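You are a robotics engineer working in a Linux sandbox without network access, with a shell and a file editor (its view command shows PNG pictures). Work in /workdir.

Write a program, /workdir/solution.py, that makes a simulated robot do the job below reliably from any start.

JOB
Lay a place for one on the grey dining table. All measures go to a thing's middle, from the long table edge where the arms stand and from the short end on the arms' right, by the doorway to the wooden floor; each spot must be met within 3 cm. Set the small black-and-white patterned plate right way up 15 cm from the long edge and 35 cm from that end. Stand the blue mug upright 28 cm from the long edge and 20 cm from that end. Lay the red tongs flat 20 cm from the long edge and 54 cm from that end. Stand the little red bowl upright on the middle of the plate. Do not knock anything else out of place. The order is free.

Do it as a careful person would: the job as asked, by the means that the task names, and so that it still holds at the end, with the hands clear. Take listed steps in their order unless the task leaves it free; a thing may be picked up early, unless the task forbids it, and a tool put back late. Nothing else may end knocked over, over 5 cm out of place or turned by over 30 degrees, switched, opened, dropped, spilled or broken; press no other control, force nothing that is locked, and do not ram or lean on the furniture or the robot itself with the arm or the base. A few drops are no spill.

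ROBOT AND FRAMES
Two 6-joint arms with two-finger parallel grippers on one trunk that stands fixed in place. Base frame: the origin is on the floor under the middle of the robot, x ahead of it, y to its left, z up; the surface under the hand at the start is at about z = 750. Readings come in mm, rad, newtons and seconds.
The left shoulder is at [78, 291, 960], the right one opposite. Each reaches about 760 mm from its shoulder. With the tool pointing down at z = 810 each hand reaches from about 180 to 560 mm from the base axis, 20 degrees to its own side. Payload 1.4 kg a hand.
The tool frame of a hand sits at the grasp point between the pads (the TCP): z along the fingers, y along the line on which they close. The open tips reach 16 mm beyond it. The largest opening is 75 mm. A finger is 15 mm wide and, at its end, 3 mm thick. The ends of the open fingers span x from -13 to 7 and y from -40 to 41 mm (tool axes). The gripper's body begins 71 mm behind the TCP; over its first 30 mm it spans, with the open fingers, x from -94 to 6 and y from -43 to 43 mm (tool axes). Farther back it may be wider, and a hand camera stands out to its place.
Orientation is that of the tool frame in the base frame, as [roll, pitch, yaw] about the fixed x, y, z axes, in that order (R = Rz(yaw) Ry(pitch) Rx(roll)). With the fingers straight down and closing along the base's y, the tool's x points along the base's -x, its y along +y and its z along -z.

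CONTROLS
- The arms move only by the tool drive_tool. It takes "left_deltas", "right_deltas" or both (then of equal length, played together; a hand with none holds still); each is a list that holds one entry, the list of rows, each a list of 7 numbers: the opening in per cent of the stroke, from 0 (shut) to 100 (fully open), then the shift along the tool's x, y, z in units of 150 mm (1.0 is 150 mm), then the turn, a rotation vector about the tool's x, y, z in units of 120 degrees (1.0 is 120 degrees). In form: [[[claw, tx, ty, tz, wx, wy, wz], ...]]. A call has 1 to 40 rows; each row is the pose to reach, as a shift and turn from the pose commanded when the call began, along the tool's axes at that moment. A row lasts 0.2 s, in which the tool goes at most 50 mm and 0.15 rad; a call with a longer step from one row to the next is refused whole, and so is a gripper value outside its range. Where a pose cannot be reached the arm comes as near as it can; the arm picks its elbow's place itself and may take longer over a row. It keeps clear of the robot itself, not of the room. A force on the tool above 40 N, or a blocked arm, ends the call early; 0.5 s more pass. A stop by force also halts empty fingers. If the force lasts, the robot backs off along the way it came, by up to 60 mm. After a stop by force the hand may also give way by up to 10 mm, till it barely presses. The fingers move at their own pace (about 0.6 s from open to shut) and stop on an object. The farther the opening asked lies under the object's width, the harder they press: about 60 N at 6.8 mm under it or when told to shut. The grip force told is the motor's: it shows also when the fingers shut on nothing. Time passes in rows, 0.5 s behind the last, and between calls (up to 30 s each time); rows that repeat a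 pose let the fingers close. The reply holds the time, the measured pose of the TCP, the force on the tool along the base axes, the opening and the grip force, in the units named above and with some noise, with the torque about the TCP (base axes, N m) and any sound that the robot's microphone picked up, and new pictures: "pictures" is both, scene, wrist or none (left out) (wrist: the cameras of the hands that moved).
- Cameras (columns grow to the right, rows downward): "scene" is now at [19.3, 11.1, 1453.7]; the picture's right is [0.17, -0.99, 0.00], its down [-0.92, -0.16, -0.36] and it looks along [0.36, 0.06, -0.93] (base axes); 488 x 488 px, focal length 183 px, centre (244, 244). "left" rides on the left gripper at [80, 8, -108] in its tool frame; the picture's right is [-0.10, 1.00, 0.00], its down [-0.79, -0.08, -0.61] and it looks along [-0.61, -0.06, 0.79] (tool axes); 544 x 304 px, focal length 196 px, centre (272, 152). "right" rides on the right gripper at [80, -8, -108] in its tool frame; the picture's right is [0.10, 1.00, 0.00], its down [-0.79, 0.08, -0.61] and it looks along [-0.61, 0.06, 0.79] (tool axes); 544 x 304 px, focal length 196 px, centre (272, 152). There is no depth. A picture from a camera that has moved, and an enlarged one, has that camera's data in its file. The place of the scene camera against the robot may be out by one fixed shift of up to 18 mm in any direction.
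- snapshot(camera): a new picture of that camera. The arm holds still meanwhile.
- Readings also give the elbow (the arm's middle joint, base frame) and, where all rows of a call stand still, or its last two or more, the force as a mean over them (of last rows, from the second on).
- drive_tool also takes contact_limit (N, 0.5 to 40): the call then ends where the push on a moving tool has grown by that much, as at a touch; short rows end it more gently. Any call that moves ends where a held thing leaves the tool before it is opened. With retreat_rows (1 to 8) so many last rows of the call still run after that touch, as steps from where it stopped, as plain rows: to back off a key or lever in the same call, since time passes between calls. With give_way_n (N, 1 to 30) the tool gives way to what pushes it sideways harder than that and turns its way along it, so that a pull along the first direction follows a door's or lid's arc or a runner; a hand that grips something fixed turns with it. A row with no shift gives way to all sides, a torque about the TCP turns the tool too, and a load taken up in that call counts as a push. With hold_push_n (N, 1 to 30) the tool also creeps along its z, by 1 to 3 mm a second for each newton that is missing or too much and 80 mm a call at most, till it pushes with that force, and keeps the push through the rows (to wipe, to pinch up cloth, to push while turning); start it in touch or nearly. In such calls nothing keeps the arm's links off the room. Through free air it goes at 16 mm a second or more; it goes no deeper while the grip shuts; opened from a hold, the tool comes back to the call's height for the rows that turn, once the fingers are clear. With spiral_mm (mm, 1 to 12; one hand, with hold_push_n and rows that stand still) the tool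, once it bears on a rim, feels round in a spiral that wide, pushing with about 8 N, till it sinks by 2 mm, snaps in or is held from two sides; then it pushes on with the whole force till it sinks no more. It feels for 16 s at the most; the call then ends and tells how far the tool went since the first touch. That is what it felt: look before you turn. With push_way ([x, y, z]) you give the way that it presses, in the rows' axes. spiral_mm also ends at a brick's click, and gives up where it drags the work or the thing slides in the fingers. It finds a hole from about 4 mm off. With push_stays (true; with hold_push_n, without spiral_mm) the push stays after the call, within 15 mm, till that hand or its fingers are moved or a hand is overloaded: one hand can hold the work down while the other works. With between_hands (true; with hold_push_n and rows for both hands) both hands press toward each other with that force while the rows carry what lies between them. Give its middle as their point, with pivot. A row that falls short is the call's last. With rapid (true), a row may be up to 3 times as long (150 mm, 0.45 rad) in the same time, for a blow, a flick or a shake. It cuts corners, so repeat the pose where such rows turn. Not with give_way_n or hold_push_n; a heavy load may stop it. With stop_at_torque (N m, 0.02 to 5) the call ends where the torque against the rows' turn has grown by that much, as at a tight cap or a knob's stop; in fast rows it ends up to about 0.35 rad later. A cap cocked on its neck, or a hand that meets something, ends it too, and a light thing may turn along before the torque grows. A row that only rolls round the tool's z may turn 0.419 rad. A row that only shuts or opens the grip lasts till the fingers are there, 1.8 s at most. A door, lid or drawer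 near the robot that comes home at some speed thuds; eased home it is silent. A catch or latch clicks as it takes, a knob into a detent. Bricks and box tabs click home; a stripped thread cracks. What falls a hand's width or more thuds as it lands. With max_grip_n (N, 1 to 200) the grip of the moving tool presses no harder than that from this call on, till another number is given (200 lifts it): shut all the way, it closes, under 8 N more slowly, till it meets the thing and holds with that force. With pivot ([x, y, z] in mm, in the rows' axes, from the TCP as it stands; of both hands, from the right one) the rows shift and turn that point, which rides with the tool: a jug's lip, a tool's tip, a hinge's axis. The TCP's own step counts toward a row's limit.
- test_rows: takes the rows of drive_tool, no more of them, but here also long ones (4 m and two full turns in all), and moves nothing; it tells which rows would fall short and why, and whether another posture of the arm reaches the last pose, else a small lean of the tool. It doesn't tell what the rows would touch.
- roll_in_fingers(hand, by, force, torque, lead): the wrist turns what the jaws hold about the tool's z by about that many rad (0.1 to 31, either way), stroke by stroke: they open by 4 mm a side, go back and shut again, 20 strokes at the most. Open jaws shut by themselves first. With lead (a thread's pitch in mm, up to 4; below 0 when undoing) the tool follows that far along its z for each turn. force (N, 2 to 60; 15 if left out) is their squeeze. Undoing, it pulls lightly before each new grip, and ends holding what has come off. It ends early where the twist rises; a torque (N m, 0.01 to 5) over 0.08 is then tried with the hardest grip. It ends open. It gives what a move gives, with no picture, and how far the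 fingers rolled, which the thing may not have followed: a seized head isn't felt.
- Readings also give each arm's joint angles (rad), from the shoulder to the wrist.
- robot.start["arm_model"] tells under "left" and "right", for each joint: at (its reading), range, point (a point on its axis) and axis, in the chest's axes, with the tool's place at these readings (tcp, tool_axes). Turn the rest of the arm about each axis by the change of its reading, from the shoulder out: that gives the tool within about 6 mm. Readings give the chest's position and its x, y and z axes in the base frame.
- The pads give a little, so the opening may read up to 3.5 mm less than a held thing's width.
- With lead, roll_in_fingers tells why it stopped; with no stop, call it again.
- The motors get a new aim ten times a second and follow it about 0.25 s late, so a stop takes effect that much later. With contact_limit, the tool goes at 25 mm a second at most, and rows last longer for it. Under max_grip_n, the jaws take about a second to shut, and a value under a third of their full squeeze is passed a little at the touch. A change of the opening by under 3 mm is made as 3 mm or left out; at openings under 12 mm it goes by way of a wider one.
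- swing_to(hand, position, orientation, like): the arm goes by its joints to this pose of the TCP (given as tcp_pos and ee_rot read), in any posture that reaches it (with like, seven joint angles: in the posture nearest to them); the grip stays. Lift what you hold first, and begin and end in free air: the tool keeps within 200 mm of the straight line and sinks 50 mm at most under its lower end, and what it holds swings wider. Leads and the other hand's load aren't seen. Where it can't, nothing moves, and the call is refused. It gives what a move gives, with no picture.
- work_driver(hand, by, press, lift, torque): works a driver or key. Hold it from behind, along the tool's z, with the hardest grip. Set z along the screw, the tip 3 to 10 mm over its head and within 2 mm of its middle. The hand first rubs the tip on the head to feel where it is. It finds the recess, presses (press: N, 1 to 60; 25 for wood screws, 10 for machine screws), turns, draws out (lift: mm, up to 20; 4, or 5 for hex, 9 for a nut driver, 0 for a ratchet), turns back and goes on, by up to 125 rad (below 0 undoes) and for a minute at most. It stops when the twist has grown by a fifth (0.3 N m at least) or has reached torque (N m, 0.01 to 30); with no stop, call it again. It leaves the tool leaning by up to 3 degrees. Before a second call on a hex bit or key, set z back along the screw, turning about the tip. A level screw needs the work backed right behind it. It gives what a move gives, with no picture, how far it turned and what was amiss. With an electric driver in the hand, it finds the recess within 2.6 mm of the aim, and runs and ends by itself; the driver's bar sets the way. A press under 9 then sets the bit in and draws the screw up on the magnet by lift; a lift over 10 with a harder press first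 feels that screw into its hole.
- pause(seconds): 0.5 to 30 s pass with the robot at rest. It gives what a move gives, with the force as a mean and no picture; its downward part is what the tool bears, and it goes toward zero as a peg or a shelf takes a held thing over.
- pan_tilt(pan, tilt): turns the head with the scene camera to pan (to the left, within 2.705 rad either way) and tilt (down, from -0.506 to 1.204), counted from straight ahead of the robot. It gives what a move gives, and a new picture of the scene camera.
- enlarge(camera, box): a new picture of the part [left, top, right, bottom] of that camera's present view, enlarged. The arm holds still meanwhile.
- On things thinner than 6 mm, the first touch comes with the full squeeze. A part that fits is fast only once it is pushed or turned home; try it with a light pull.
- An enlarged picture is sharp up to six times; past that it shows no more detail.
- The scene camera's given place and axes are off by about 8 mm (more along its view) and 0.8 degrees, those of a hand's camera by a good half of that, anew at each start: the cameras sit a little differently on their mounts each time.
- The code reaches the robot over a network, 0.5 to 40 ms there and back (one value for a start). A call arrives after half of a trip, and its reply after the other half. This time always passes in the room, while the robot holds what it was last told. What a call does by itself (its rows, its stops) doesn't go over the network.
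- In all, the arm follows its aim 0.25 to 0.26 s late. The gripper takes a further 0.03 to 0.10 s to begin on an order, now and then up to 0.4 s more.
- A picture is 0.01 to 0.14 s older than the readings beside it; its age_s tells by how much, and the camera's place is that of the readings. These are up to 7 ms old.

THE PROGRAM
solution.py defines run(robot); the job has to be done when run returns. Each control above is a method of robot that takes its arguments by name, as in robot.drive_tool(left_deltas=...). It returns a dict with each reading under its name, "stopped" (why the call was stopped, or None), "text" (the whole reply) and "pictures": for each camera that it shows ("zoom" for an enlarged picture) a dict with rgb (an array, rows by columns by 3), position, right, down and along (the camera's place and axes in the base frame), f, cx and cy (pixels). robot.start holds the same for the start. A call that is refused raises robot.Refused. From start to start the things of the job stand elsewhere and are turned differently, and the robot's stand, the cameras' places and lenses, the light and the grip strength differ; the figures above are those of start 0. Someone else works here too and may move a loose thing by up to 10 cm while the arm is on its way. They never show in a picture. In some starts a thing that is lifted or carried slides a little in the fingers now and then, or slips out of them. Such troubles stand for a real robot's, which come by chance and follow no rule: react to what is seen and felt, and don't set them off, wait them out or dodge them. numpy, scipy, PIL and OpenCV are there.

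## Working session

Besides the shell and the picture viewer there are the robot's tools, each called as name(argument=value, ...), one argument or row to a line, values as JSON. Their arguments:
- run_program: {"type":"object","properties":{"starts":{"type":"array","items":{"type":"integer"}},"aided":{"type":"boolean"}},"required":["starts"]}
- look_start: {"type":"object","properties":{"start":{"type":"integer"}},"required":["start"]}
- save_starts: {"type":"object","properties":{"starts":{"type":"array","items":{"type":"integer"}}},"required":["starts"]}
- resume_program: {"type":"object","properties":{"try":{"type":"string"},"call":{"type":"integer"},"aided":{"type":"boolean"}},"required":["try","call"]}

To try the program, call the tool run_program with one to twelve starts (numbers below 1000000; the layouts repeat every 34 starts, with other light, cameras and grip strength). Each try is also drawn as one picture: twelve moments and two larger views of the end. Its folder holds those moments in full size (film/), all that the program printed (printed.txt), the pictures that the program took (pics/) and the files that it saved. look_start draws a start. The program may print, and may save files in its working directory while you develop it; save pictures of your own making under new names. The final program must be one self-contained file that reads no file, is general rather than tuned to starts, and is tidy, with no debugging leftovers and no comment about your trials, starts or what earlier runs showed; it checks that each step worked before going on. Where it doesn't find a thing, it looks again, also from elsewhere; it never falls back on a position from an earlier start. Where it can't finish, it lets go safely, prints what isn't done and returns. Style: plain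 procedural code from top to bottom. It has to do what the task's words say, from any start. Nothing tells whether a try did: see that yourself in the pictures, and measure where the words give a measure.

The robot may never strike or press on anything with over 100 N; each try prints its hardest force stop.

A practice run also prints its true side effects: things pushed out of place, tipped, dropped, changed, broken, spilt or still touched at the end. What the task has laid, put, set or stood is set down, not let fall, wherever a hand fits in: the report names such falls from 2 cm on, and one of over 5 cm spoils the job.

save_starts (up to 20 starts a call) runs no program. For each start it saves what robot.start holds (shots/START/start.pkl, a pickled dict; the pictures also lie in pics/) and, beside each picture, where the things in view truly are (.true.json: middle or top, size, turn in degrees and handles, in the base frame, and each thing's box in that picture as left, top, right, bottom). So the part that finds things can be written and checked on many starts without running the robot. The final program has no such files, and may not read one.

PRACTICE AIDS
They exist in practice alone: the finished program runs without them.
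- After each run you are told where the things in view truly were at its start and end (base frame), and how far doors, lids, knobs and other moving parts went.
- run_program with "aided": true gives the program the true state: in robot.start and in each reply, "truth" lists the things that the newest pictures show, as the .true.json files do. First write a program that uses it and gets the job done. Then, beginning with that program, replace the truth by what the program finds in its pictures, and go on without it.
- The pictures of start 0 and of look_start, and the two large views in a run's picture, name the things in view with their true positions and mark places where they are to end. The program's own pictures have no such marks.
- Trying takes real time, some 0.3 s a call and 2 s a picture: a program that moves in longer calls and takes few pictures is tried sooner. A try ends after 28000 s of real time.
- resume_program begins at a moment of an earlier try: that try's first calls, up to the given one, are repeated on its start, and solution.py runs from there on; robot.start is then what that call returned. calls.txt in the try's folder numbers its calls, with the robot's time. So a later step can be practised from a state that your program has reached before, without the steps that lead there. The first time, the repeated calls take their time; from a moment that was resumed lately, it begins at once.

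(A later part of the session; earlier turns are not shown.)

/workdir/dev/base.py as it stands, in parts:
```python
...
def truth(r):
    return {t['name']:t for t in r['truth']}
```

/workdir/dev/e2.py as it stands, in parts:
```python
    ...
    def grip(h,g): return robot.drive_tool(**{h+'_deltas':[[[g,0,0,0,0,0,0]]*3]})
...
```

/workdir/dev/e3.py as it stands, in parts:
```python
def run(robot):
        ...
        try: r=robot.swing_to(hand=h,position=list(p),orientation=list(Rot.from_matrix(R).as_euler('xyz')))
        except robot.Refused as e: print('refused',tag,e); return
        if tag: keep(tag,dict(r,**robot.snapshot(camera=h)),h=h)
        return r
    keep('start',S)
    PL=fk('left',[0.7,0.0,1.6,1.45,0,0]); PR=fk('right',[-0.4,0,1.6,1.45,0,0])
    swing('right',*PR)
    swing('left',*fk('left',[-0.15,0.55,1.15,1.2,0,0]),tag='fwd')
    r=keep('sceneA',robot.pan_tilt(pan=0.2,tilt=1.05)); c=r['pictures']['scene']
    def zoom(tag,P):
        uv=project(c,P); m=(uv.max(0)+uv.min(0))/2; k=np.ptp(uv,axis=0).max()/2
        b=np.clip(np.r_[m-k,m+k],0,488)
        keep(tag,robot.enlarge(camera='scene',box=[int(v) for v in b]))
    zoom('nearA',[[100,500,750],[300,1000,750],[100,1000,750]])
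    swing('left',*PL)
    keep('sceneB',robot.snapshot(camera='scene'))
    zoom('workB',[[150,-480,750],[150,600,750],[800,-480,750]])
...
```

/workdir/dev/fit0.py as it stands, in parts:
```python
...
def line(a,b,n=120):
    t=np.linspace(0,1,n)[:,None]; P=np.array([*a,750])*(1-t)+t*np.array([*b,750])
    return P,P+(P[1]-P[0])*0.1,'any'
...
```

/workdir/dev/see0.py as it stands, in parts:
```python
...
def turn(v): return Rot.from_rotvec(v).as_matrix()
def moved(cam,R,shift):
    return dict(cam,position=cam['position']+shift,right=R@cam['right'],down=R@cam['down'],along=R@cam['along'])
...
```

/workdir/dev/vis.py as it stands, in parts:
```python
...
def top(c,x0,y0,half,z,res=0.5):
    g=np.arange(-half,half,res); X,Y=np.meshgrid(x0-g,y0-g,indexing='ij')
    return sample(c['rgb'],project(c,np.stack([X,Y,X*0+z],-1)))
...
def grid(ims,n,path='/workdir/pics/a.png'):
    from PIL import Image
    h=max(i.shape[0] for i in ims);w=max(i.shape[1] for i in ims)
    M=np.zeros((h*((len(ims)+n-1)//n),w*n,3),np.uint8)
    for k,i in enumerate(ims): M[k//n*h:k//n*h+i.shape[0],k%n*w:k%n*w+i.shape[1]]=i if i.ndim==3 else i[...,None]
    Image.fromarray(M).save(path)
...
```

```bash
cd /workdir; cat > dev/t.py <<'E'
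for f in ('base','vis','see0'): exec(open(f'/workdir/dev/{f}.py').read())
CAL=pickle.load(open('/workdir/dev/cal.pkl','rb'));ims=[]
for s in (2,20,32,22):
    D={l['tag']:l for l in pickle.load(open(f'/workdir/runs/007_start{s}/log.pkl','rb'))};T=truth(D['sceneB']['r'])
    x=CAL[s];c=moved(D['zoom tongs']['r']['pictures']['zoom'],turn(x[:3]),x[3:6])
    im=top(c,*T['tongs']['centre'][:2],160,765,0.4); im=(255*(im/255.)**0.6).astype(np.uint8)
    for k in range(-160,161,20):
        cv2.line(im,(0,int(400-k/.4)),(800,int(400-k/.4)),(0,255,0) if k==0 else (90,90,255),1); cv2.putText(im,str(k),(285,int(398-k/.4)),0,.4,(0,0,0))
        cv2.line(im,(int(400-k/.4),0),(int(400-k/.4),800),(0,255,0) if k==0 else (90,90,255),1)
    ims.append(im[:,280:620])
grid(ims,4)
E
python3 dev/t.py
```

```text
(no output)
```

View /workdir/pics/a.png

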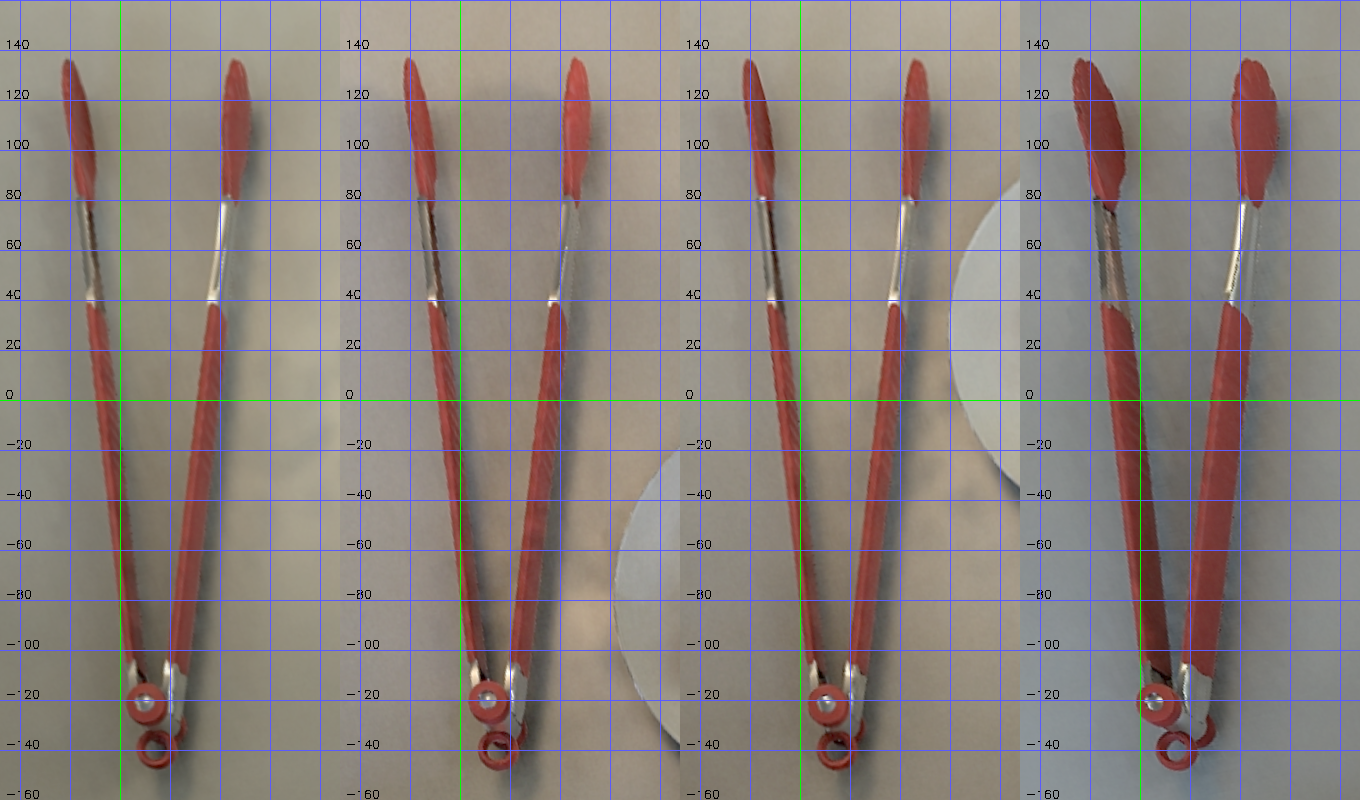

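```bash
cd /workdir; cat > dev/p1_geometry.py <<'E'
"""Lay a place for one: plate, red bowl on the plate, blue mug and red tongs.

The head camera measures the table and the things on it. The hand cameras correct
the arms' readings and check each grip. One thing is moved at a time, and the table
is looked at anew after every move. Lengths are in mm, angles in rad.
"""
import cv2
import numpy as np
from scipy.spatial.transform import Rotation

# The job: distances from the long edge and from the right-hand end.
SPOTS = {"plate": (150, 350), "mug": (280, 200), "tongs": (200, 540)}
ORDER = ("plate", "tongs", "mug", "bowl")
GOOD_ENOUGH = 12
MOST_MOVES = 14

# The table and the things.
TOP = 750.0
TABLE_DEPTH, TABLE_LENGTH, TABLE_THICKNESS = 935, 1360, 25
PLATE_FLOOR = 4
RIMS = {"plate": (79.8, 16, "any"), "mug": (38.2, 95, "+blue"), "bowl": (42.7, 46, "+red")}  # radius, height, edge
MIDDLES = {"plate": (0, 0), "bowl": (0, 0), "mug": (9, 0), "tongs": (-3, 7)}  # in the thing's own axes

# The robot.
HANDS = ("left", "right")
SHOULDERS = {"left": np.array([60.0, 300, 960]), "right": np.array([60.0, -300, 960])}
JOINTS_LOW = np.array([-2.5, -1.53, 0.30, -1.53, -1.53, -2.05])
JOINTS_HIGH = np.array([2.5, 2.05, 3.05, 1.53, 1.53, 2.05])
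JOINT_FRICTION = np.radians([0.2, 0.6, 0.45, 0.35, 0.4, 0.3])
RAISED = np.array([0, 0, 1.6, 1.45, 0, 0])
PARKED = {"left": RAISED + [0.7, 0, 0, 0, 0, 0], "right": RAISED - [0.4, 0, 0, 0, 0, 0]}
SHELF_LOW, SHELF_HIGH = np.array([-80, -420, 828]), np.array([158, 420, 895])  # the board that bears the arms
STROKE = 75.0
UP = np.array([0.0, 0, 1])


# ---------------------------------------------------------------- geometry

def rot_x(a):
    return np.array([[1, 0, 0], [0, np.cos(a), -np.sin(a)], [0, np.sin(a), np.cos(a)]])


def rot_y(a):
    return np.array([[np.cos(a), 0, np.sin(a)], [0, 1, 0], [-np.sin(a), 0, np.cos(a)]])


def rot_z(a):
    return np.array([[np.cos(a), -np.sin(a), 0], [np.sin(a), np.cos(a), 0], [0, 0, 1]])


def rot_vec(v):
    return Rotation.from_rotvec(v).as_matrix()


def turn_of(axes):
    return Rotation.from_matrix(axes).as_rotvec()


def wrapped(a):
    return (a + np.pi) % (2 * np.pi) - np.pi


def placed(frame, points):
    """Points (x, y) given in a flat frame (x, y, yaw), in the base frame."""
    return np.asarray(frame[:2]) + np.asarray(points, float) @ rot_z(frame[2])[:2, :2].T


def within(frame, points):
    """The reverse of placed."""
    return (np.asarray(points, float)[..., :2] - frame[:2]) @ rot_z(frame[2])[:2, :2]


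def at_height(points, z):
    points = np.asarray(points, float)
    return np.concatenate([points, np.full(points.shape[:-1] + (1,), z)], -1)


def arm_frames(hand, q):
    """Place and axes of the elbow, the wrist's first joint and the tool."""
    axes = rot_z(q[0]) @ rot_y(q[1])
    elbow = SHOULDERS[hand] + rot_z(q[0]) @ [20, 0, 0] + axes @ [0, 0, 264]
    forearm = axes @ rot_y(q[2])
    wrist, wrist_axes = elbow + forearm @ [-60, 0, 245], forearm @ rot_y(q[3])
    tool_axes = wrist_axes @ rot_x(q[4]) @ rot_z(q[5])
    tool = wrist + wrist_axes @ [0, 0, 74] + tool_axes @ [44, 0, 166.3]
    return (elbow, forearm), (wrist, wrist_axes), (tool, tool_axes)


def forward(hand, q):
    return arm_frames(hand, q)[2]


def inverse(hand, point, axes):
    """Joint angles for a tool pose, or None if it is too far."""
    w = point - axes @ [44, 0, 166.3] - SHOULDERS[hand]
    yaw = np.arctan2(w[1], w[0])
    m = rot_z(-yaw) @ axes
    pitch = np.arctan2(m[0, 2], m[2, 2]) % (2 * np.pi)
    out, up = np.hypot(w[0], w[1]) - 20 - 74 * np.sin(pitch), w[2] - 74 * np.cos(pitch)
    forearm = np.hypot(60, 245)
    cosine = (out ** 2 + up ** 2 - 264 ** 2 - forearm ** 2) / (2 * 264 * forearm)
    if abs(cosine) > 1:
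        return None
    bend = np.arccos(cosine)
    shoulder = np.arctan2(out, up) - np.arctan2(forearm * np.sin(bend), 264 + forearm * cosine)
    elbow = bend + np.arctan2(60, 245)
    return np.array([yaw, shoulder, elbow, pitch - shoulder - elbow,
                     -np.arcsin(np.clip(m[1, 2], -1, 1)), np.arctan2(m[1, 0], m[1, 1])])


def tool_axes(heading, lean, roll=0.0):
    """Fingers pointing down, leant toward the heading, and rolled about themselves."""
    return rot_z(heading) @ rot_y(np.pi - lean) @ rot_z(roll)


def read_joints(reply, hand):
    j, sign = reply[hand + "_joint angles"], -1 if hand == "left" else 1
    return np.array([sign * j[0], j[1], j[3], j[4], sign * (j[5] - np.pi / 2), sign * j[6]])


def read_pose(reply, hand):
    return np.array(reply[hand + "_tcp_pos"], float), Rotation.from_euler("xyz", reply[hand + "_ee_rot"]).as_matrix()


def error_shift(hand, errors):
    """An arm's errors are six joint offsets and the tool's shift in the raised posture."""
    return errors[6:9] + forward(hand, RAISED)[0] - forward(hand, RAISED + errors[:6])[0]


def true_pose(hand, q, errors):
    point, axes = forward(hand, q + errors[:6])
    return point + error_shift(hand, errors), axes


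def joints_for(arm, point, axes):
    """The joint readings at which the tool truly has this pose, or None."""
    q = inverse(arm["hand"], point - arm["shift"], axes)
    if q is None:
        return None
    q = q - arm["errors"][:6]
    return q if np.all(q > JOINTS_LOW) and np.all(q < JOINTS_HIGH) else None


E
cat > dev/p2_pictures.py <<'E'
# ---------------------------------------------------------------- pictures

def project(cam, points):
    v = np.asarray(points, float) - cam["position"]
    depth = np.maximum(v @ cam["along"], 1.0)
    return np.stack([cam["cx"] + cam["f"] * (v @ cam["right"]) / depth,
                     cam["cy"] + cam["f"] * (v @ cam["down"]) / depth], -1)


def sample(image, pixels):
    pixels = np.clip(pixels, -5000, 5000).astype(np.float32) - 0.5
    return cv2.remap(image, pixels[..., 0], pixels[..., 1], cv2.INTER_LINEAR)


def moved(cam, turn, position):
    return dict(cam, position=position, **{k: turn @ cam[k] for k in ("right", "down", "along")})


def prepared(picture, hidden=()):
    """A picture with the layers in which edges are sought; hidden polygons are left out."""
    rgb = cv2.GaussianBlur(picture["rgb"].astype(np.float32), (0, 0), 0.8)
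    logs = np.log(rgb + 12)
    clear = np.zeros(rgb.shape[:2], np.uint8)
    clear[3:-3, 3:-3] = 1
    for polygon in hidden:
        cv2.fillPoly(clear, [np.int32(polygon)], 0)
    return dict(picture, clear=clear, any=logs, dark=-logs.mean(2),
                red=logs[..., 0] - logs[..., 1], blue=logs[..., 2] - logs[..., 0],
                pale=rgb[..., 2] / (np.percentile(rgb[..., 2], 70) + 10))


def circle(centre, radius, edge, axes=np.eye(3), count=80):
    """A curve is (points, tangents, edge). The edge names a layer, and whether it rises to the curve's right."""
    a = np.arange(count) * 2 * np.pi / count
    outward = np.stack([np.cos(a), np.sin(a), 0 * a], 1)
    return centre + radius * outward @ axes.T, np.cross(UP, outward) @ axes.T, edge


def segment(a, b, edge, count):
    a, b = np.array(a, float), np.array(b, float)
    points = a + (b - a) * ((np.arange(count) + 0.5) / count)[:, None]
    return points, np.tile((b - a) / np.linalg.norm(b - a), (count, 1)), edge


def find_edges(cam, curve, reach):
    """For each point of a curve: the nearest strong edge, its normal, its weight, and whether it is in view."""
    points, tangents, edge = curve
    pixels = project(cam, points)
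    along = project(cam, points + tangents) - pixels
    along /= np.linalg.norm(along, axis=1, keepdims=True) + 1e-9
    normal = along[:, ::-1] * [-1, 1]
    steps = np.arange(-reach - 1.5, reach + 1.6, 0.5)
    probes = pixels[:, None] + normal[:, None] * steps[:, None]
    values = sum(sample(cam[edge.strip("+-")], probes + d * along[:, None]) for d in (-1.5, 0, 1.5)) / 3
    rise = values[:, 4:] - values[:, :-4]
    rise = np.linalg.norm(rise, axis=-1) / 1.7 if edge == "any" else rise * (1 if edge[0] == "+" else -1)
    clear = sample(cam["clear"], probes)[:, 2:-2] > 0
    rise, steps, rows = rise * clear, steps[2:-2], np.arange(len(points))
    best = np.argmax(np.sqrt(np.maximum(rise, 0)) * np.exp(-0.25 * (steps / reach) ** 2), 1).clip(1, len(steps) - 2)
    before, peak, after = (rise[rows, best + k] for k in (-1, 0, 1))
    offset = steps[best] + 0.5 * np.clip(0.5 * (before - after) / np.minimum(before - 2 * peak + after, -1e-6), -1, 1)
    found = (peak > 0.035) & (peak >= before) & (peak >= after) & clear[rows, best - 1] & clear[rows, best + 1]
    return pixels + normal * offset[:, None], normal, found * np.clip(peak / 0.12, 0, 1), clear[:, len(steps) // 2]


def fit_once(model, mean, root, reaches, u):
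    def pixels_at(u):
        return np.concatenate([project(cam, curve[0]) for cam, curve in model(mean + root @ u)])

    for reach in reaches:
        found = [find_edges(cam, curve, reach) for cam, curve in model(mean + root @ u)]
        edges, normals, weights, seen = (np.concatenate(part) for part in zip(*found))
        normals = normals * (weights > 0)[:, None]
        pixels = pixels_at(u)
        misses = ((pixels - edges) * normals).sum(1)
        slopes = np.stack([((pixels_at(u + 1e-3 * e) - pixels) * normals).sum(1) * 1e3 for e in np.eye(len(u))], 1)
        step = np.zeros(len(u))
        for width in (1, 0.7, 0.5, 0.4, 0.4, 0.4):
            w = weights / (1 + ((misses + slopes @ step) / (reach * width)) ** 2) ** 2 / 4
            stiffness = slopes.T @ (slopes * w[:, None]) + np.eye(len(u))
            step = -np.linalg.solve(stiffness, slopes.T @ (w * misses) + u)
        u = u + step
    hit = (weights > 0) & (abs(((pixels_at(u) - edges) * normals).sum(1)) < 1.2)
    starts = np.cumsum([0] + [len(part[0]) for part in found[:-1]])
    return {"x": mean + root @ u, "cov": root @ np.linalg.inv(stiffness) @ root.T, "strain": u @ u,
            "hits": np.add.reduceat(hit * 1, starts), "seen": np.add.reduceat(seen * 1, starts),
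            "score": weights @ hit - u @ u / 2}


def fit_curves(model, mean, spread, reaches, tries=1):
    """Lay the curves of model(x), a list of (camera, curve), on the pictures' edges.

    x is expected at mean, with this spread (deviations or a covariance).
    """
    mean = np.array(mean, float)
    root = np.diag(spread) if np.ndim(spread) == 1 else np.linalg.cholesky(spread)
    starts = np.random.default_rng(0).normal(size=(tries, len(mean)))
    starts[0] = 0
    return max((fit_once(model, mean, root, reaches, u) for u in starts), key=lambda fit: fit["score"])


def from_above(cam, layer, grid, z):
    """A layer as it lies in the level plane at z, and where the camera sees that plane."""
    pixels = project(cam, at_height(grid, z))
    clear = cv2.erode(sample(cam["clear"], pixels), np.ones((5, 5), np.uint8), borderValue=0)
    return sample(cam[layer], pixels), clear


def grid_over(low, high, step):
    return np.stack(np.meshgrid(np.arange(low[0], high[0], step), np.arange(low[1], high[1], step), indexing="ij"), -1)


def pattern_sum(image, offsets, weights):
    """At each cell, the weighted mean of the image over a pattern of offsets (in cells)."""
    half = int(np.abs(offsets).max()) + 2
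    kernel = np.zeros((2 * half + 1, 2 * half + 1), np.float32)
    np.add.at(kernel, tuple(np.round(offsets + half).astype(int).T), weights / len(offsets))
    return cv2.filter2D(np.float32(image), -1, kernel, borderType=cv2.BORDER_CONSTANT)


def peak_of(scores, grid):
    best = np.unravel_index(np.argmax(scores), scores.shape)
    return scores[best], grid[best]


# ---------------------------------------------------------------- the table and the things

def table_curves(table, near_z=TOP):
    """The right end, far edge, left end and near edge."""
    a, b, c, d = placed(table, [(0, 0), (TABLE_DEPTH, 0), (TABLE_DEPTH, TABLE_LENGTH), (0, TABLE_LENGTH)])
    return [segment([*p, z], [*q, z], "-pale", count)
            for p, q, z, count in ((a, b, TOP, 70), (b, c, TOP, 70), (c, d, TOP, 40), (d, a, near_z, 140))]


def strongest_line(cam, yaw, across, offsets, stretch):
    """The offset at which a line along one table axis best parts pale from dark, and how well."""
    points = np.zeros((len(offsets), len(stretch), 2))
    points[..., across], points[..., 1 - across] = offsets[:, None], stretch
    pale, clear = from_above(cam, "pale", placed((0, 0, yaw), points), TOP)
    drop = np.log((pale[:-4] + 0.15) / (pale[4:] + 0.15)) * clear[2:-2]
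    scores = drop.clip(-0.5, 0.5).mean(1)
    return offsets[2 + np.argmax(scores)], scores.max()


def find_table(views):
    """The table's corner and yaw, and the head camera's error in tilt and height; None if unclear."""
    yaws = np.radians(np.arange(-15, 15.1, 0.5))
    far = [strongest_line(views[0], yaw, 0, np.arange(850, 1450, 4.0), np.arange(-200, 700, 10.0)) for yaw in yaws]
    best = np.argmax([score for _, score in far])
    yaw, near = yaws[best], far[best][0] - TABLE_DEPTH
    right = max((strongest_line(views[0], yaw + d, 1, np.arange(-100, -700, -3.0), near + np.arange(100, 800, 10.0))
                 for d in np.radians(np.arange(-2, 2.1, 0.5))), key=lambda line: line[1])[0]

    def model(x):
        cams = [moved(cam, rot_vec([x[3], x[4], 0]), cam["position"] + x[5] * UP) for cam in views]
        return [(cam, curve) for cam in cams for curve in table_curves(x[:3], TOP - TABLE_THICKNESS)]

    fit = fit_curves(model, [*placed((0, 0, yaw), (near, right)), yaw, 0, 0, 0],
                     [20, 12, 0.015, 0.01, 0.01, 12], (16, 8, 4, 2), tries=8)
    right_hits, far_hits, _, near_hits = fit["hits"].reshape(-1, 4).sum(0)
    return fit["x"] if min(right_hits, far_hits, near_hits) >= 20 and fit["strain"] < 40 else None


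def rim_curve(name, thing, wider=0.0):
    radius, height, edge = RIMS[name]
    return circle(at_height(thing[:2], thing[3] + height), radius + wider, edge)


def spot_rim(cam, name, low, high):
    """Where in this box a picture looks most like the rim of a round thing."""
    radius, height, edge = RIMS[name]
    grid = grid_over(low - radius, high + radius, 2.0)
    layer, clear = from_above(cam, edge.strip("+"), grid, TOP + height)
    layer = cv2.GaussianBlur(layer, (0, 0), 1.0)
    gx, gy = (g * clear[..., None] for g in np.gradient(np.atleast_3d(layer), axis=(0, 1)))
    power = (gx ** 2 + gy ** 2).mean(2)
    a = np.arange(240) * 2 * np.pi / 240
    ring = np.stack([np.cos(a), np.sin(a)], 1) * radius / 2
    if edge == "any":
        parts = ((gx ** 2 - gy ** 2).mean(2), np.cos(2 * a)), ((2 * gx * gy).mean(2), np.sin(2 * a))
        scale = power + 0.012 ** 2
    else:
        parts = (gx[..., 0], np.cos(a)), (gy[..., 0], np.sin(a))
        scale = np.sqrt(power + 0.05 ** 2)
    scores = sum(pattern_sum(part / scale, ring, weights) for part, weights in parts)
    return peak_of(scores * np.all((grid >= low) & (grid <= high), -1), grid)[1]


def measure_rim(cam, name, guess):
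    """The thing (x, y, yaw, foot height) if its rim is near the guess, level and of the right size."""
    fit = fit_curves(lambda x: [(cam, rim_curve(name, [x[0], x[1], 0, guess[3]], x[2]))],
                     [guess[0], guess[1], 0], [5, 5, 1], (6, 3, 2))
    if fit["hits"][0] < max(30, 0.42 * fit["seen"][0]) or abs(fit["x"][2]) > 1.5:
        return None
    return np.array([fit["x"][0], fit["x"][1], guess[2], guess[3]])


def handle_direction(cam, mug):
    """The direction in which a handle best explains the blue outside the mug's body."""
    radius, height, _ = RIMS["mug"]
    body = np.zeros(cam["blue"].shape, np.uint8)
    outline = np.vstack([circle(at_height(mug[:2], z), radius + 4, None)[0] for z in (TOP, TOP + height + 2)])
    cv2.fillConvexPoly(body, cv2.convexHull(np.int32(project(cam, outline))), 1)
    pale = np.median(cam["blue"][cam["pale"] > 0.5])
    blue = np.where(cam["blue"] > pale + 0.3, 1.0, -0.5) * (1 - body) * cam["clear"]
    loop = np.array([(38, 0, 80), (58, 0, 82), (70, 0, 70), (71, 0, 50), (58, 0, 28), (38, 0, 20)])
    width = max(1, round(11 * cam["f"] / np.linalg.norm(cam["position"] - at_height(mug[:2], TOP))))
    scores, yaws = [], np.radians(np.arange(-180, 180, 4))
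    for yaw in yaws:
        handle = np.zeros_like(body)
        points = at_height(mug[:2], TOP) + loop @ rot_z(yaw).T
        cv2.polylines(handle, [np.int32(project(cam, points))], False, 1, width)
        scores.append((blue * handle).sum())
    return yaws[np.argmax(scores)]


def tongs_legs(along, spread=1.0):
    """Points on both legs, in the tongs' own axes: x runs from the hinge to the tips."""
    half = 7 + spread * 0.107 * (along + 120)
    return np.vstack([np.stack([along, half], 1), np.stack([along, -half], 1)])


def spot_tongs(cam, low, high, yaws, step):
    """The tongs (x, y, yaw, foot height) whose red legs best match a picture, or None."""
    grid = grid_over(low - 150, high + 150, step)
    red, clear = from_above(cam, "red", grid, TOP + 15)
    disc = cv2.getStructuringElement(cv2.MORPH_ELLIPSE, (int(36 / step) | 1,) * 2)
    thin_red = cv2.morphologyEx(red, cv2.MORPH_TOPHAT, disc)
    legs = cv2.GaussianBlur(np.clip((thin_red - 0.15) / 0.3, 0, 1) * clear, (0, 0), 2.5 / step)
    pattern = tongs_legs(np.r_[-104:38:3.0, 82:134:3.0])
    inside = np.all((grid >= low) & (grid <= high), -1)
    matches = [(*peak_of(pattern_sum(legs, placed((0, 0, yaw), pattern) / step, 1.0) * inside, grid), yaw) for yaw in yaws]
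    score, point, yaw = max(matches, key=lambda match: match[0])
    shown = sample(cam["clear"], project(cam, at_height(placed((*point, yaw), pattern), TOP + 15))[None]).mean()
    return np.array([*point, yaw, TOP]) if score > 0.5 * max(shown, 0.5) else None


def measure_thing(cam, name, guess, leeway):
    """The thing as this picture shows it near the guess, or None."""
    low, high = guess[:2] - leeway, guess[:2] + leeway
    if name == "tongs":
        return spot_tongs(cam, low, high, guess[2] + np.radians(np.arange(-6, 6.1, 1)), 1.0)
    return measure_rim(cam, name, np.array([*spot_rim(cam, name, low, high), *guess[2:]]))


def spot_thing(cam, name, table):
    """A rough guess at a thing anywhere on the part of the table that the arms serve, or None."""
    corners = placed(table, [(0, 0), (700, 0), (700, 980), (0, 980)])
    low, high = corners.min(0), corners.max(0)
    if name == "tongs":
        return spot_tongs(cam, low, high, np.radians(np.arange(-180, 180, 4)), 2.5)
    return np.array([*spot_rim(cam, name, low, high), 0, TOP])


E
cat > dev/t.py <<'E'
import pickle,time
for f in ('p1_geometry','p2_pictures'): exec(open(f'/workdir/dev/{f}.py').read())
np.set_printoptions(precision=1,suppress=True,linewidth=170)
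NAMES={'plate':'side plate','bowl':'ramekin','mug':'mug','tongs':'tongs'}
def shelf(c): return [project(c,[(170,-430,895),(170,430,895),(-60,430,895),(-60,-430,895)])]
for s in (2, 4, 7, 11, 12, 13, 18, 20, 22, 28, 31, 32):
    D={l['tag']:l for l in pickle.load(open(f'/workdir/runs/007_start{s}/log.pkl','rb'))};T={t['name']:t for l in D.values() for t in l['r']['truth']}
    C={t:(lambda c:prepared(c,shelf(c)))(list(D[t]['r']['pictures'].values())[0]) for t in D if t[:4] in('scen','near','work','zoom')}
    t0=time.time();x=find_table([C['sceneA'],C['nearA'],C['workB']]);t1=time.time()
    if x is None: print(s,'no table');continue
    tb=np.array(T['dining table']['centre'][:2])-[467.5,680]
    C={t:moved(c,rot_vec([x[3],x[4],0]),c['position']+x[5]*UP) for t,c in C.items()}
    out=[]
    for n in ORDER:
        g=spot_thing(C['workB'],n,x[:3]); m=measure_thing(C['zoom '+NAMES[n]],n,g,12) if g is not None else None
        if m is None: out.append(f'{n} FAIL {g}'); continue
        if n=='mug': m[2]=handle_direction(C['zoom mug'],m)
        mid=placed(m,{'mug':(17.9,0),'tongs':(0,14)}.get(n,(0,0)))
        out.append(f"{n} {within(x[:3],mid)-(T[NAMES[n]]['centre'][:2]-tb)} {np.degrees(m[2]-x[2]):.0f}")
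    print(s,x[:2]-tb,round(np.degrees(x[2]),1),round(x[5]),*out,f'{t1-t0:.1f} {time.time()-t1:.1f}')
E
python3 dev/t.py
```

```text
2 [4.1 5.5] -0.9 12 plate [ 1.4 -0.8] 1 tongs [-0.3 -1.6] -0 mug FAIL [ 566.4 -143.9    0.   750. ] bowl [ 1.8 -0.2] 1 0.3 1.1
4 [ -0.6 -13.3] -0.6 -11 plate [0.7 0.3] 1 tongs [-0.2 -0.3] 1 mug FAIL [567.7  65.3   0.  750. ] bowl [1.5 0.6] 1 0.3 1.0
7 [-10.5   8. ] -0.2 3 plate [ 0.5 -3.7] 0 tongs [-1.3 -4.7] 0 mug FAIL [523.8 -68.9   0.  750. ] bowl FAIL [ 373.3 -339.4    0.   750. ] 0.3 1.0
11 [-1.3 18.6] -0.3 4 plate [-1.5 -5.6] 0 tongs [-2.9 -7.6] 0 mug FAIL [607.   16.6   0.  750. ] bowl [-2.5 -3.2] 0 0.3 1.1
12 [-9.6 13.3] 0.4 3 plate [ 0.6 -0.1] -0 tongs [-0.5 -0.5] -0 mug FAIL [487.1  17.1   0.  750. ] bowl [0.9 0.2] -0 0.3 1.1
13 [ 5.5 10. ] -0.1 11 plate [0.7 0.1] 0 tongs [-1.  -0.2] 0 mug FAIL [485.8  56.8   0.  750. ] bowl [1.  0.4] 0 0.3 0.8
18 [-14.  -11.4] -0.0 3 plate [0.3 0.6] 0 tongs [-0.1 -0.1] 0 mug FAIL [578.3  -9.7   0.  750. ] bowl [1.1 0.5] 0 0.3 0.9
20 [4.1 5.7] 0.1 -1 plate [ 0.4 -3.2] -0 tongs [-0.4 -3.8] -0 mug FAIL [503.4 -38.5   0.  750. ] bowl [ 0.5 -1.9] -0 0.3 0.8
22 [-4.9  3.8] -0.5 4 plate [0.5 0.7] 0 tongs [-0.6  0.4] 0 mug FAIL [563.4 -90.3   0.  750. ] bowl [1.8 0.1] 0 0.3 1.1
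28 [-1.9  8.7] 0.0 13 plate [0.8 0.4] -0 tongs [-0.1 -0.2] -0 mug FAIL [ 527.7 -141.5    0.   750. ] bowl FAIL [ 385.2 -378.     0.   750. ] 0.3 0.8
31 [6.1 2.5] 0.2 17 plate [0.8 0.2] -0 tongs [-0.4  0.3] -0 mug FAIL [552.9  -3.7   0.  750. ] bowl [1.6 0.3] -0 0.3 1.0
32 [-7.8  6.6] -0.1 3 plate [ 0.9 -0.2] 0 tongs [ 0.4 -0.6] 0 mug FAIL [430.5 -79.3   0.  750. ] bowl [ 1.4 -0.3] 0 0.3 0.8
```

```bash
cd /workdir; ls; ls dev runs; cat dev/p1_geometry.py
```

```text
dev
k0.py
lst.py
mont.py
pics
runs
shots
solution.py
start0
dev:
base.py
cal.pkl
e1.py
e2.py
e3.py
fit0.py
p1_geometry.py
p2_pictures.py
rec.pkl
see0.py
t.py
vis.py

runs:
002_start1
004_start0
005_start0
005_start1
005_start11
005_start13
006_start26
007_start11
007_start12
007_start13
007_start18
007_start2
007_start20
007_start22
007_start28
007_start31
007_start32
007_start4
007_start7
"""Lay a place for one: plate, red bowl on the plate, blue mug and red tongs.

The head camera measures the table and the things on it. The hand cameras correct
the arms' readings and check each grip. One thing is moved at a time, and the table
is looked at anew after every move. Lengths are in mm, angles in rad.
"""
import cv2
import numpy as np
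from scipy.spatial.transform import Rotation

# The job: distances from the long edge and from the right-hand end.
SPOTS = {"plate": (150, 350), "mug": (280, 200), "tongs": (200, 540)}
ORDER = ("plate", "tongs", "mug", "bowl")
GOOD_ENOUGH = 12
MOST_MOVES = 14

# The table and the things.
TOP = 750.0
TABLE_DEPTH, TABLE_LENGTH, TABLE_THICKNESS = 935, 1360, 25
PLATE_FLOOR = 4
RIMS = {"plate": (79.8, 16, "any"), "mug": (38.2, 95, "+blue"), "bowl": (42.7, 46, "+red")}  # radius, height, edge
MIDDLES = {"plate": (0, 0), "bowl": (0, 0), "mug": (9, 0), "tongs": (-3, 7)}  # in the thing's own axes

# The robot.
HANDS = ("left", "right")
SHOULDERS = {"left": np.array([60.0, 300, 960]), "right": np.array([60.0, -300, 960])}
JOINTS_LOW = np.array([-2.5, -1.53, 0.30, -1.53, -1.53, -2.05])
JOINTS_HIGH = np.array([2.5, 2.05, 3.05, 1.53, 1.53, 2.05])
JOINT_FRICTION = np.radians([0.2, 0.6, 0.45, 0.35, 0.4, 0.3])
RAISED = np.array([0, 0, 1.6, 1.45, 0, 0])
PARKED = {"left": RAISED + [0.7, 0, 0, 0, 0, 0], "right": RAISED - [0.4, 0, 0, 0, 0, 0]}
SHELF_LOW, SHELF_HIGH = np.array([-80, -420, 828]), np.array([158, 420, 895])  # the board that bears the arms
STROKE = 75.0
UP = np.array([0.0, 0, 1])


# ---------------------------------------------------------------- geometry

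def rot_x(a):
    return np.array([[1, 0, 0], [0, np.cos(a), -np.sin(a)], [0, np.sin(a), np.cos(a)]])


def rot_y(a):
    return np.array([[np.cos(a), 0, np.sin(a)], [0, 1, 0], [-np.sin(a), 0, np.cos(a)]])


def rot_z(a):
    return np.array([[np.cos(a), -np.sin(a), 0], [np.sin(a), np.cos(a), 0], [0, 0, 1]])


def rot_vec(v):
    return Rotation.from_rotvec(v).as_matrix()


def turn_of(axes):
    return Rotation.from_matrix(axes).as_rotvec()


def wrapped(a):
    return (a + np.pi) % (2 * np.pi) - np.pi


def placed(frame, points):
    """Points (x, y) given in a flat frame (x, y, yaw), in the base frame."""
    return np.asarray(frame[:2]) + np.asarray(points, float) @ rot_z(frame[2])[:2, :2].T


def within(frame, points):
    """The reverse of placed."""
    return (np.asarray(points, float)[..., :2] - frame[:2]) @ rot_z(frame[2])[:2, :2]


def at_height(points, z):
    points = np.asarray(points, float)
    return np.concatenate([points, np.full(points.shape[:-1] + (1,), z)], -1)


def arm_frames(hand, q):
    """Place and axes of the elbow, the wrist's first joint and the tool."""
    axes = rot_z(q[0]) @ rot_y(q[1])
    elbow = SHOULDERS[hand] + rot_z(q[0]) @ [20, 0, 0] + axes @ [0, 0, 264]
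    forearm = axes @ rot_y(q[2])
    wrist, wrist_axes = elbow + forearm @ [-60, 0, 245], forearm @ rot_y(q[3])
    tool_axes = wrist_axes @ rot_x(q[4]) @ rot_z(q[5])
    tool = wrist + wrist_axes @ [0, 0, 74] + tool_axes @ [44, 0, 166.3]
    return (elbow, forearm), (wrist, wrist_axes), (tool, tool_axes)


def forward(hand, q):
    return arm_frames(hand, q)[2]


def inverse(hand, point, axes):
    """Joint angles for a tool pose, or None if it is too far."""
    w = point - axes @ [44, 0, 166.3] - SHOULDERS[hand]
    yaw = np.arctan2(w[1], w[0])
    m = rot_z(-yaw) @ axes
    pitch = np.arctan2(m[0, 2], m[2, 2]) % (2 * np.pi)
    out, up = np.hypot(w[0], w[1]) - 20 - 74 * np.sin(pitch), w[2] - 74 * np.cos(pitch)
    forearm = np.hypot(60, 245)
    cosine = (out ** 2 + up ** 2 - 264 ** 2 - forearm ** 2) / (2 * 264 * forearm)
    if abs(cosine) > 1:
        return None
    bend = np.arccos(cosine)
    shoulder = np.arctan2(out, up) - np.arctan2(forearm * np.sin(bend), 264 + forearm * cosine)
    elbow = bend + np.arctan2(60, 245)
    return np.array([yaw, shoulder, elbow, pitch - shoulder - elbow,
                     -np.arcsin(np.clip(m[1, 2], -1, 1)), np.arctan2(m[1, 0], m[1, 1])])


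def tool_axes(heading, lean, roll=0.0):
    """Fingers pointing down, leant toward the heading, and rolled about themselves."""
    return rot_z(heading) @ rot_y(np.pi - lean) @ rot_z(roll)


def read_joints(reply, hand):
    j, sign = reply[hand + "_joint angles"], -1 if hand == "left" else 1
    return np.array([sign * j[0], j[1], j[3], j[4], sign * (j[5] - np.pi / 2), sign * j[6]])


def read_pose(reply, hand):
    return np.array(reply[hand + "_tcp_pos"], float), Rotation.from_euler("xyz", reply[hand + "_ee_rot"]).as_matrix()


def error_shift(hand, errors):
    """An arm's errors are six joint offsets and the tool's shift in the raised posture."""
    return errors[6:9] + forward(hand, RAISED)[0] - forward(hand, RAISED + errors[:6])[0]


def true_pose(hand, q, errors):
    point, axes = forward(hand, q + errors[:6])
    return point + error_shift(hand, errors), axes


def joints_for(arm, point, axes):
    """The joint readings at which the tool truly has this pose, or None."""
    q = inverse(arm["hand"], point - arm["shift"], axes)
    if q is None:
        return None
    q = q - arm["errors"][:6]
    return q if np.all(q > JOINTS_LOW) and np.all(q < JOINTS_HIGH) else None
```

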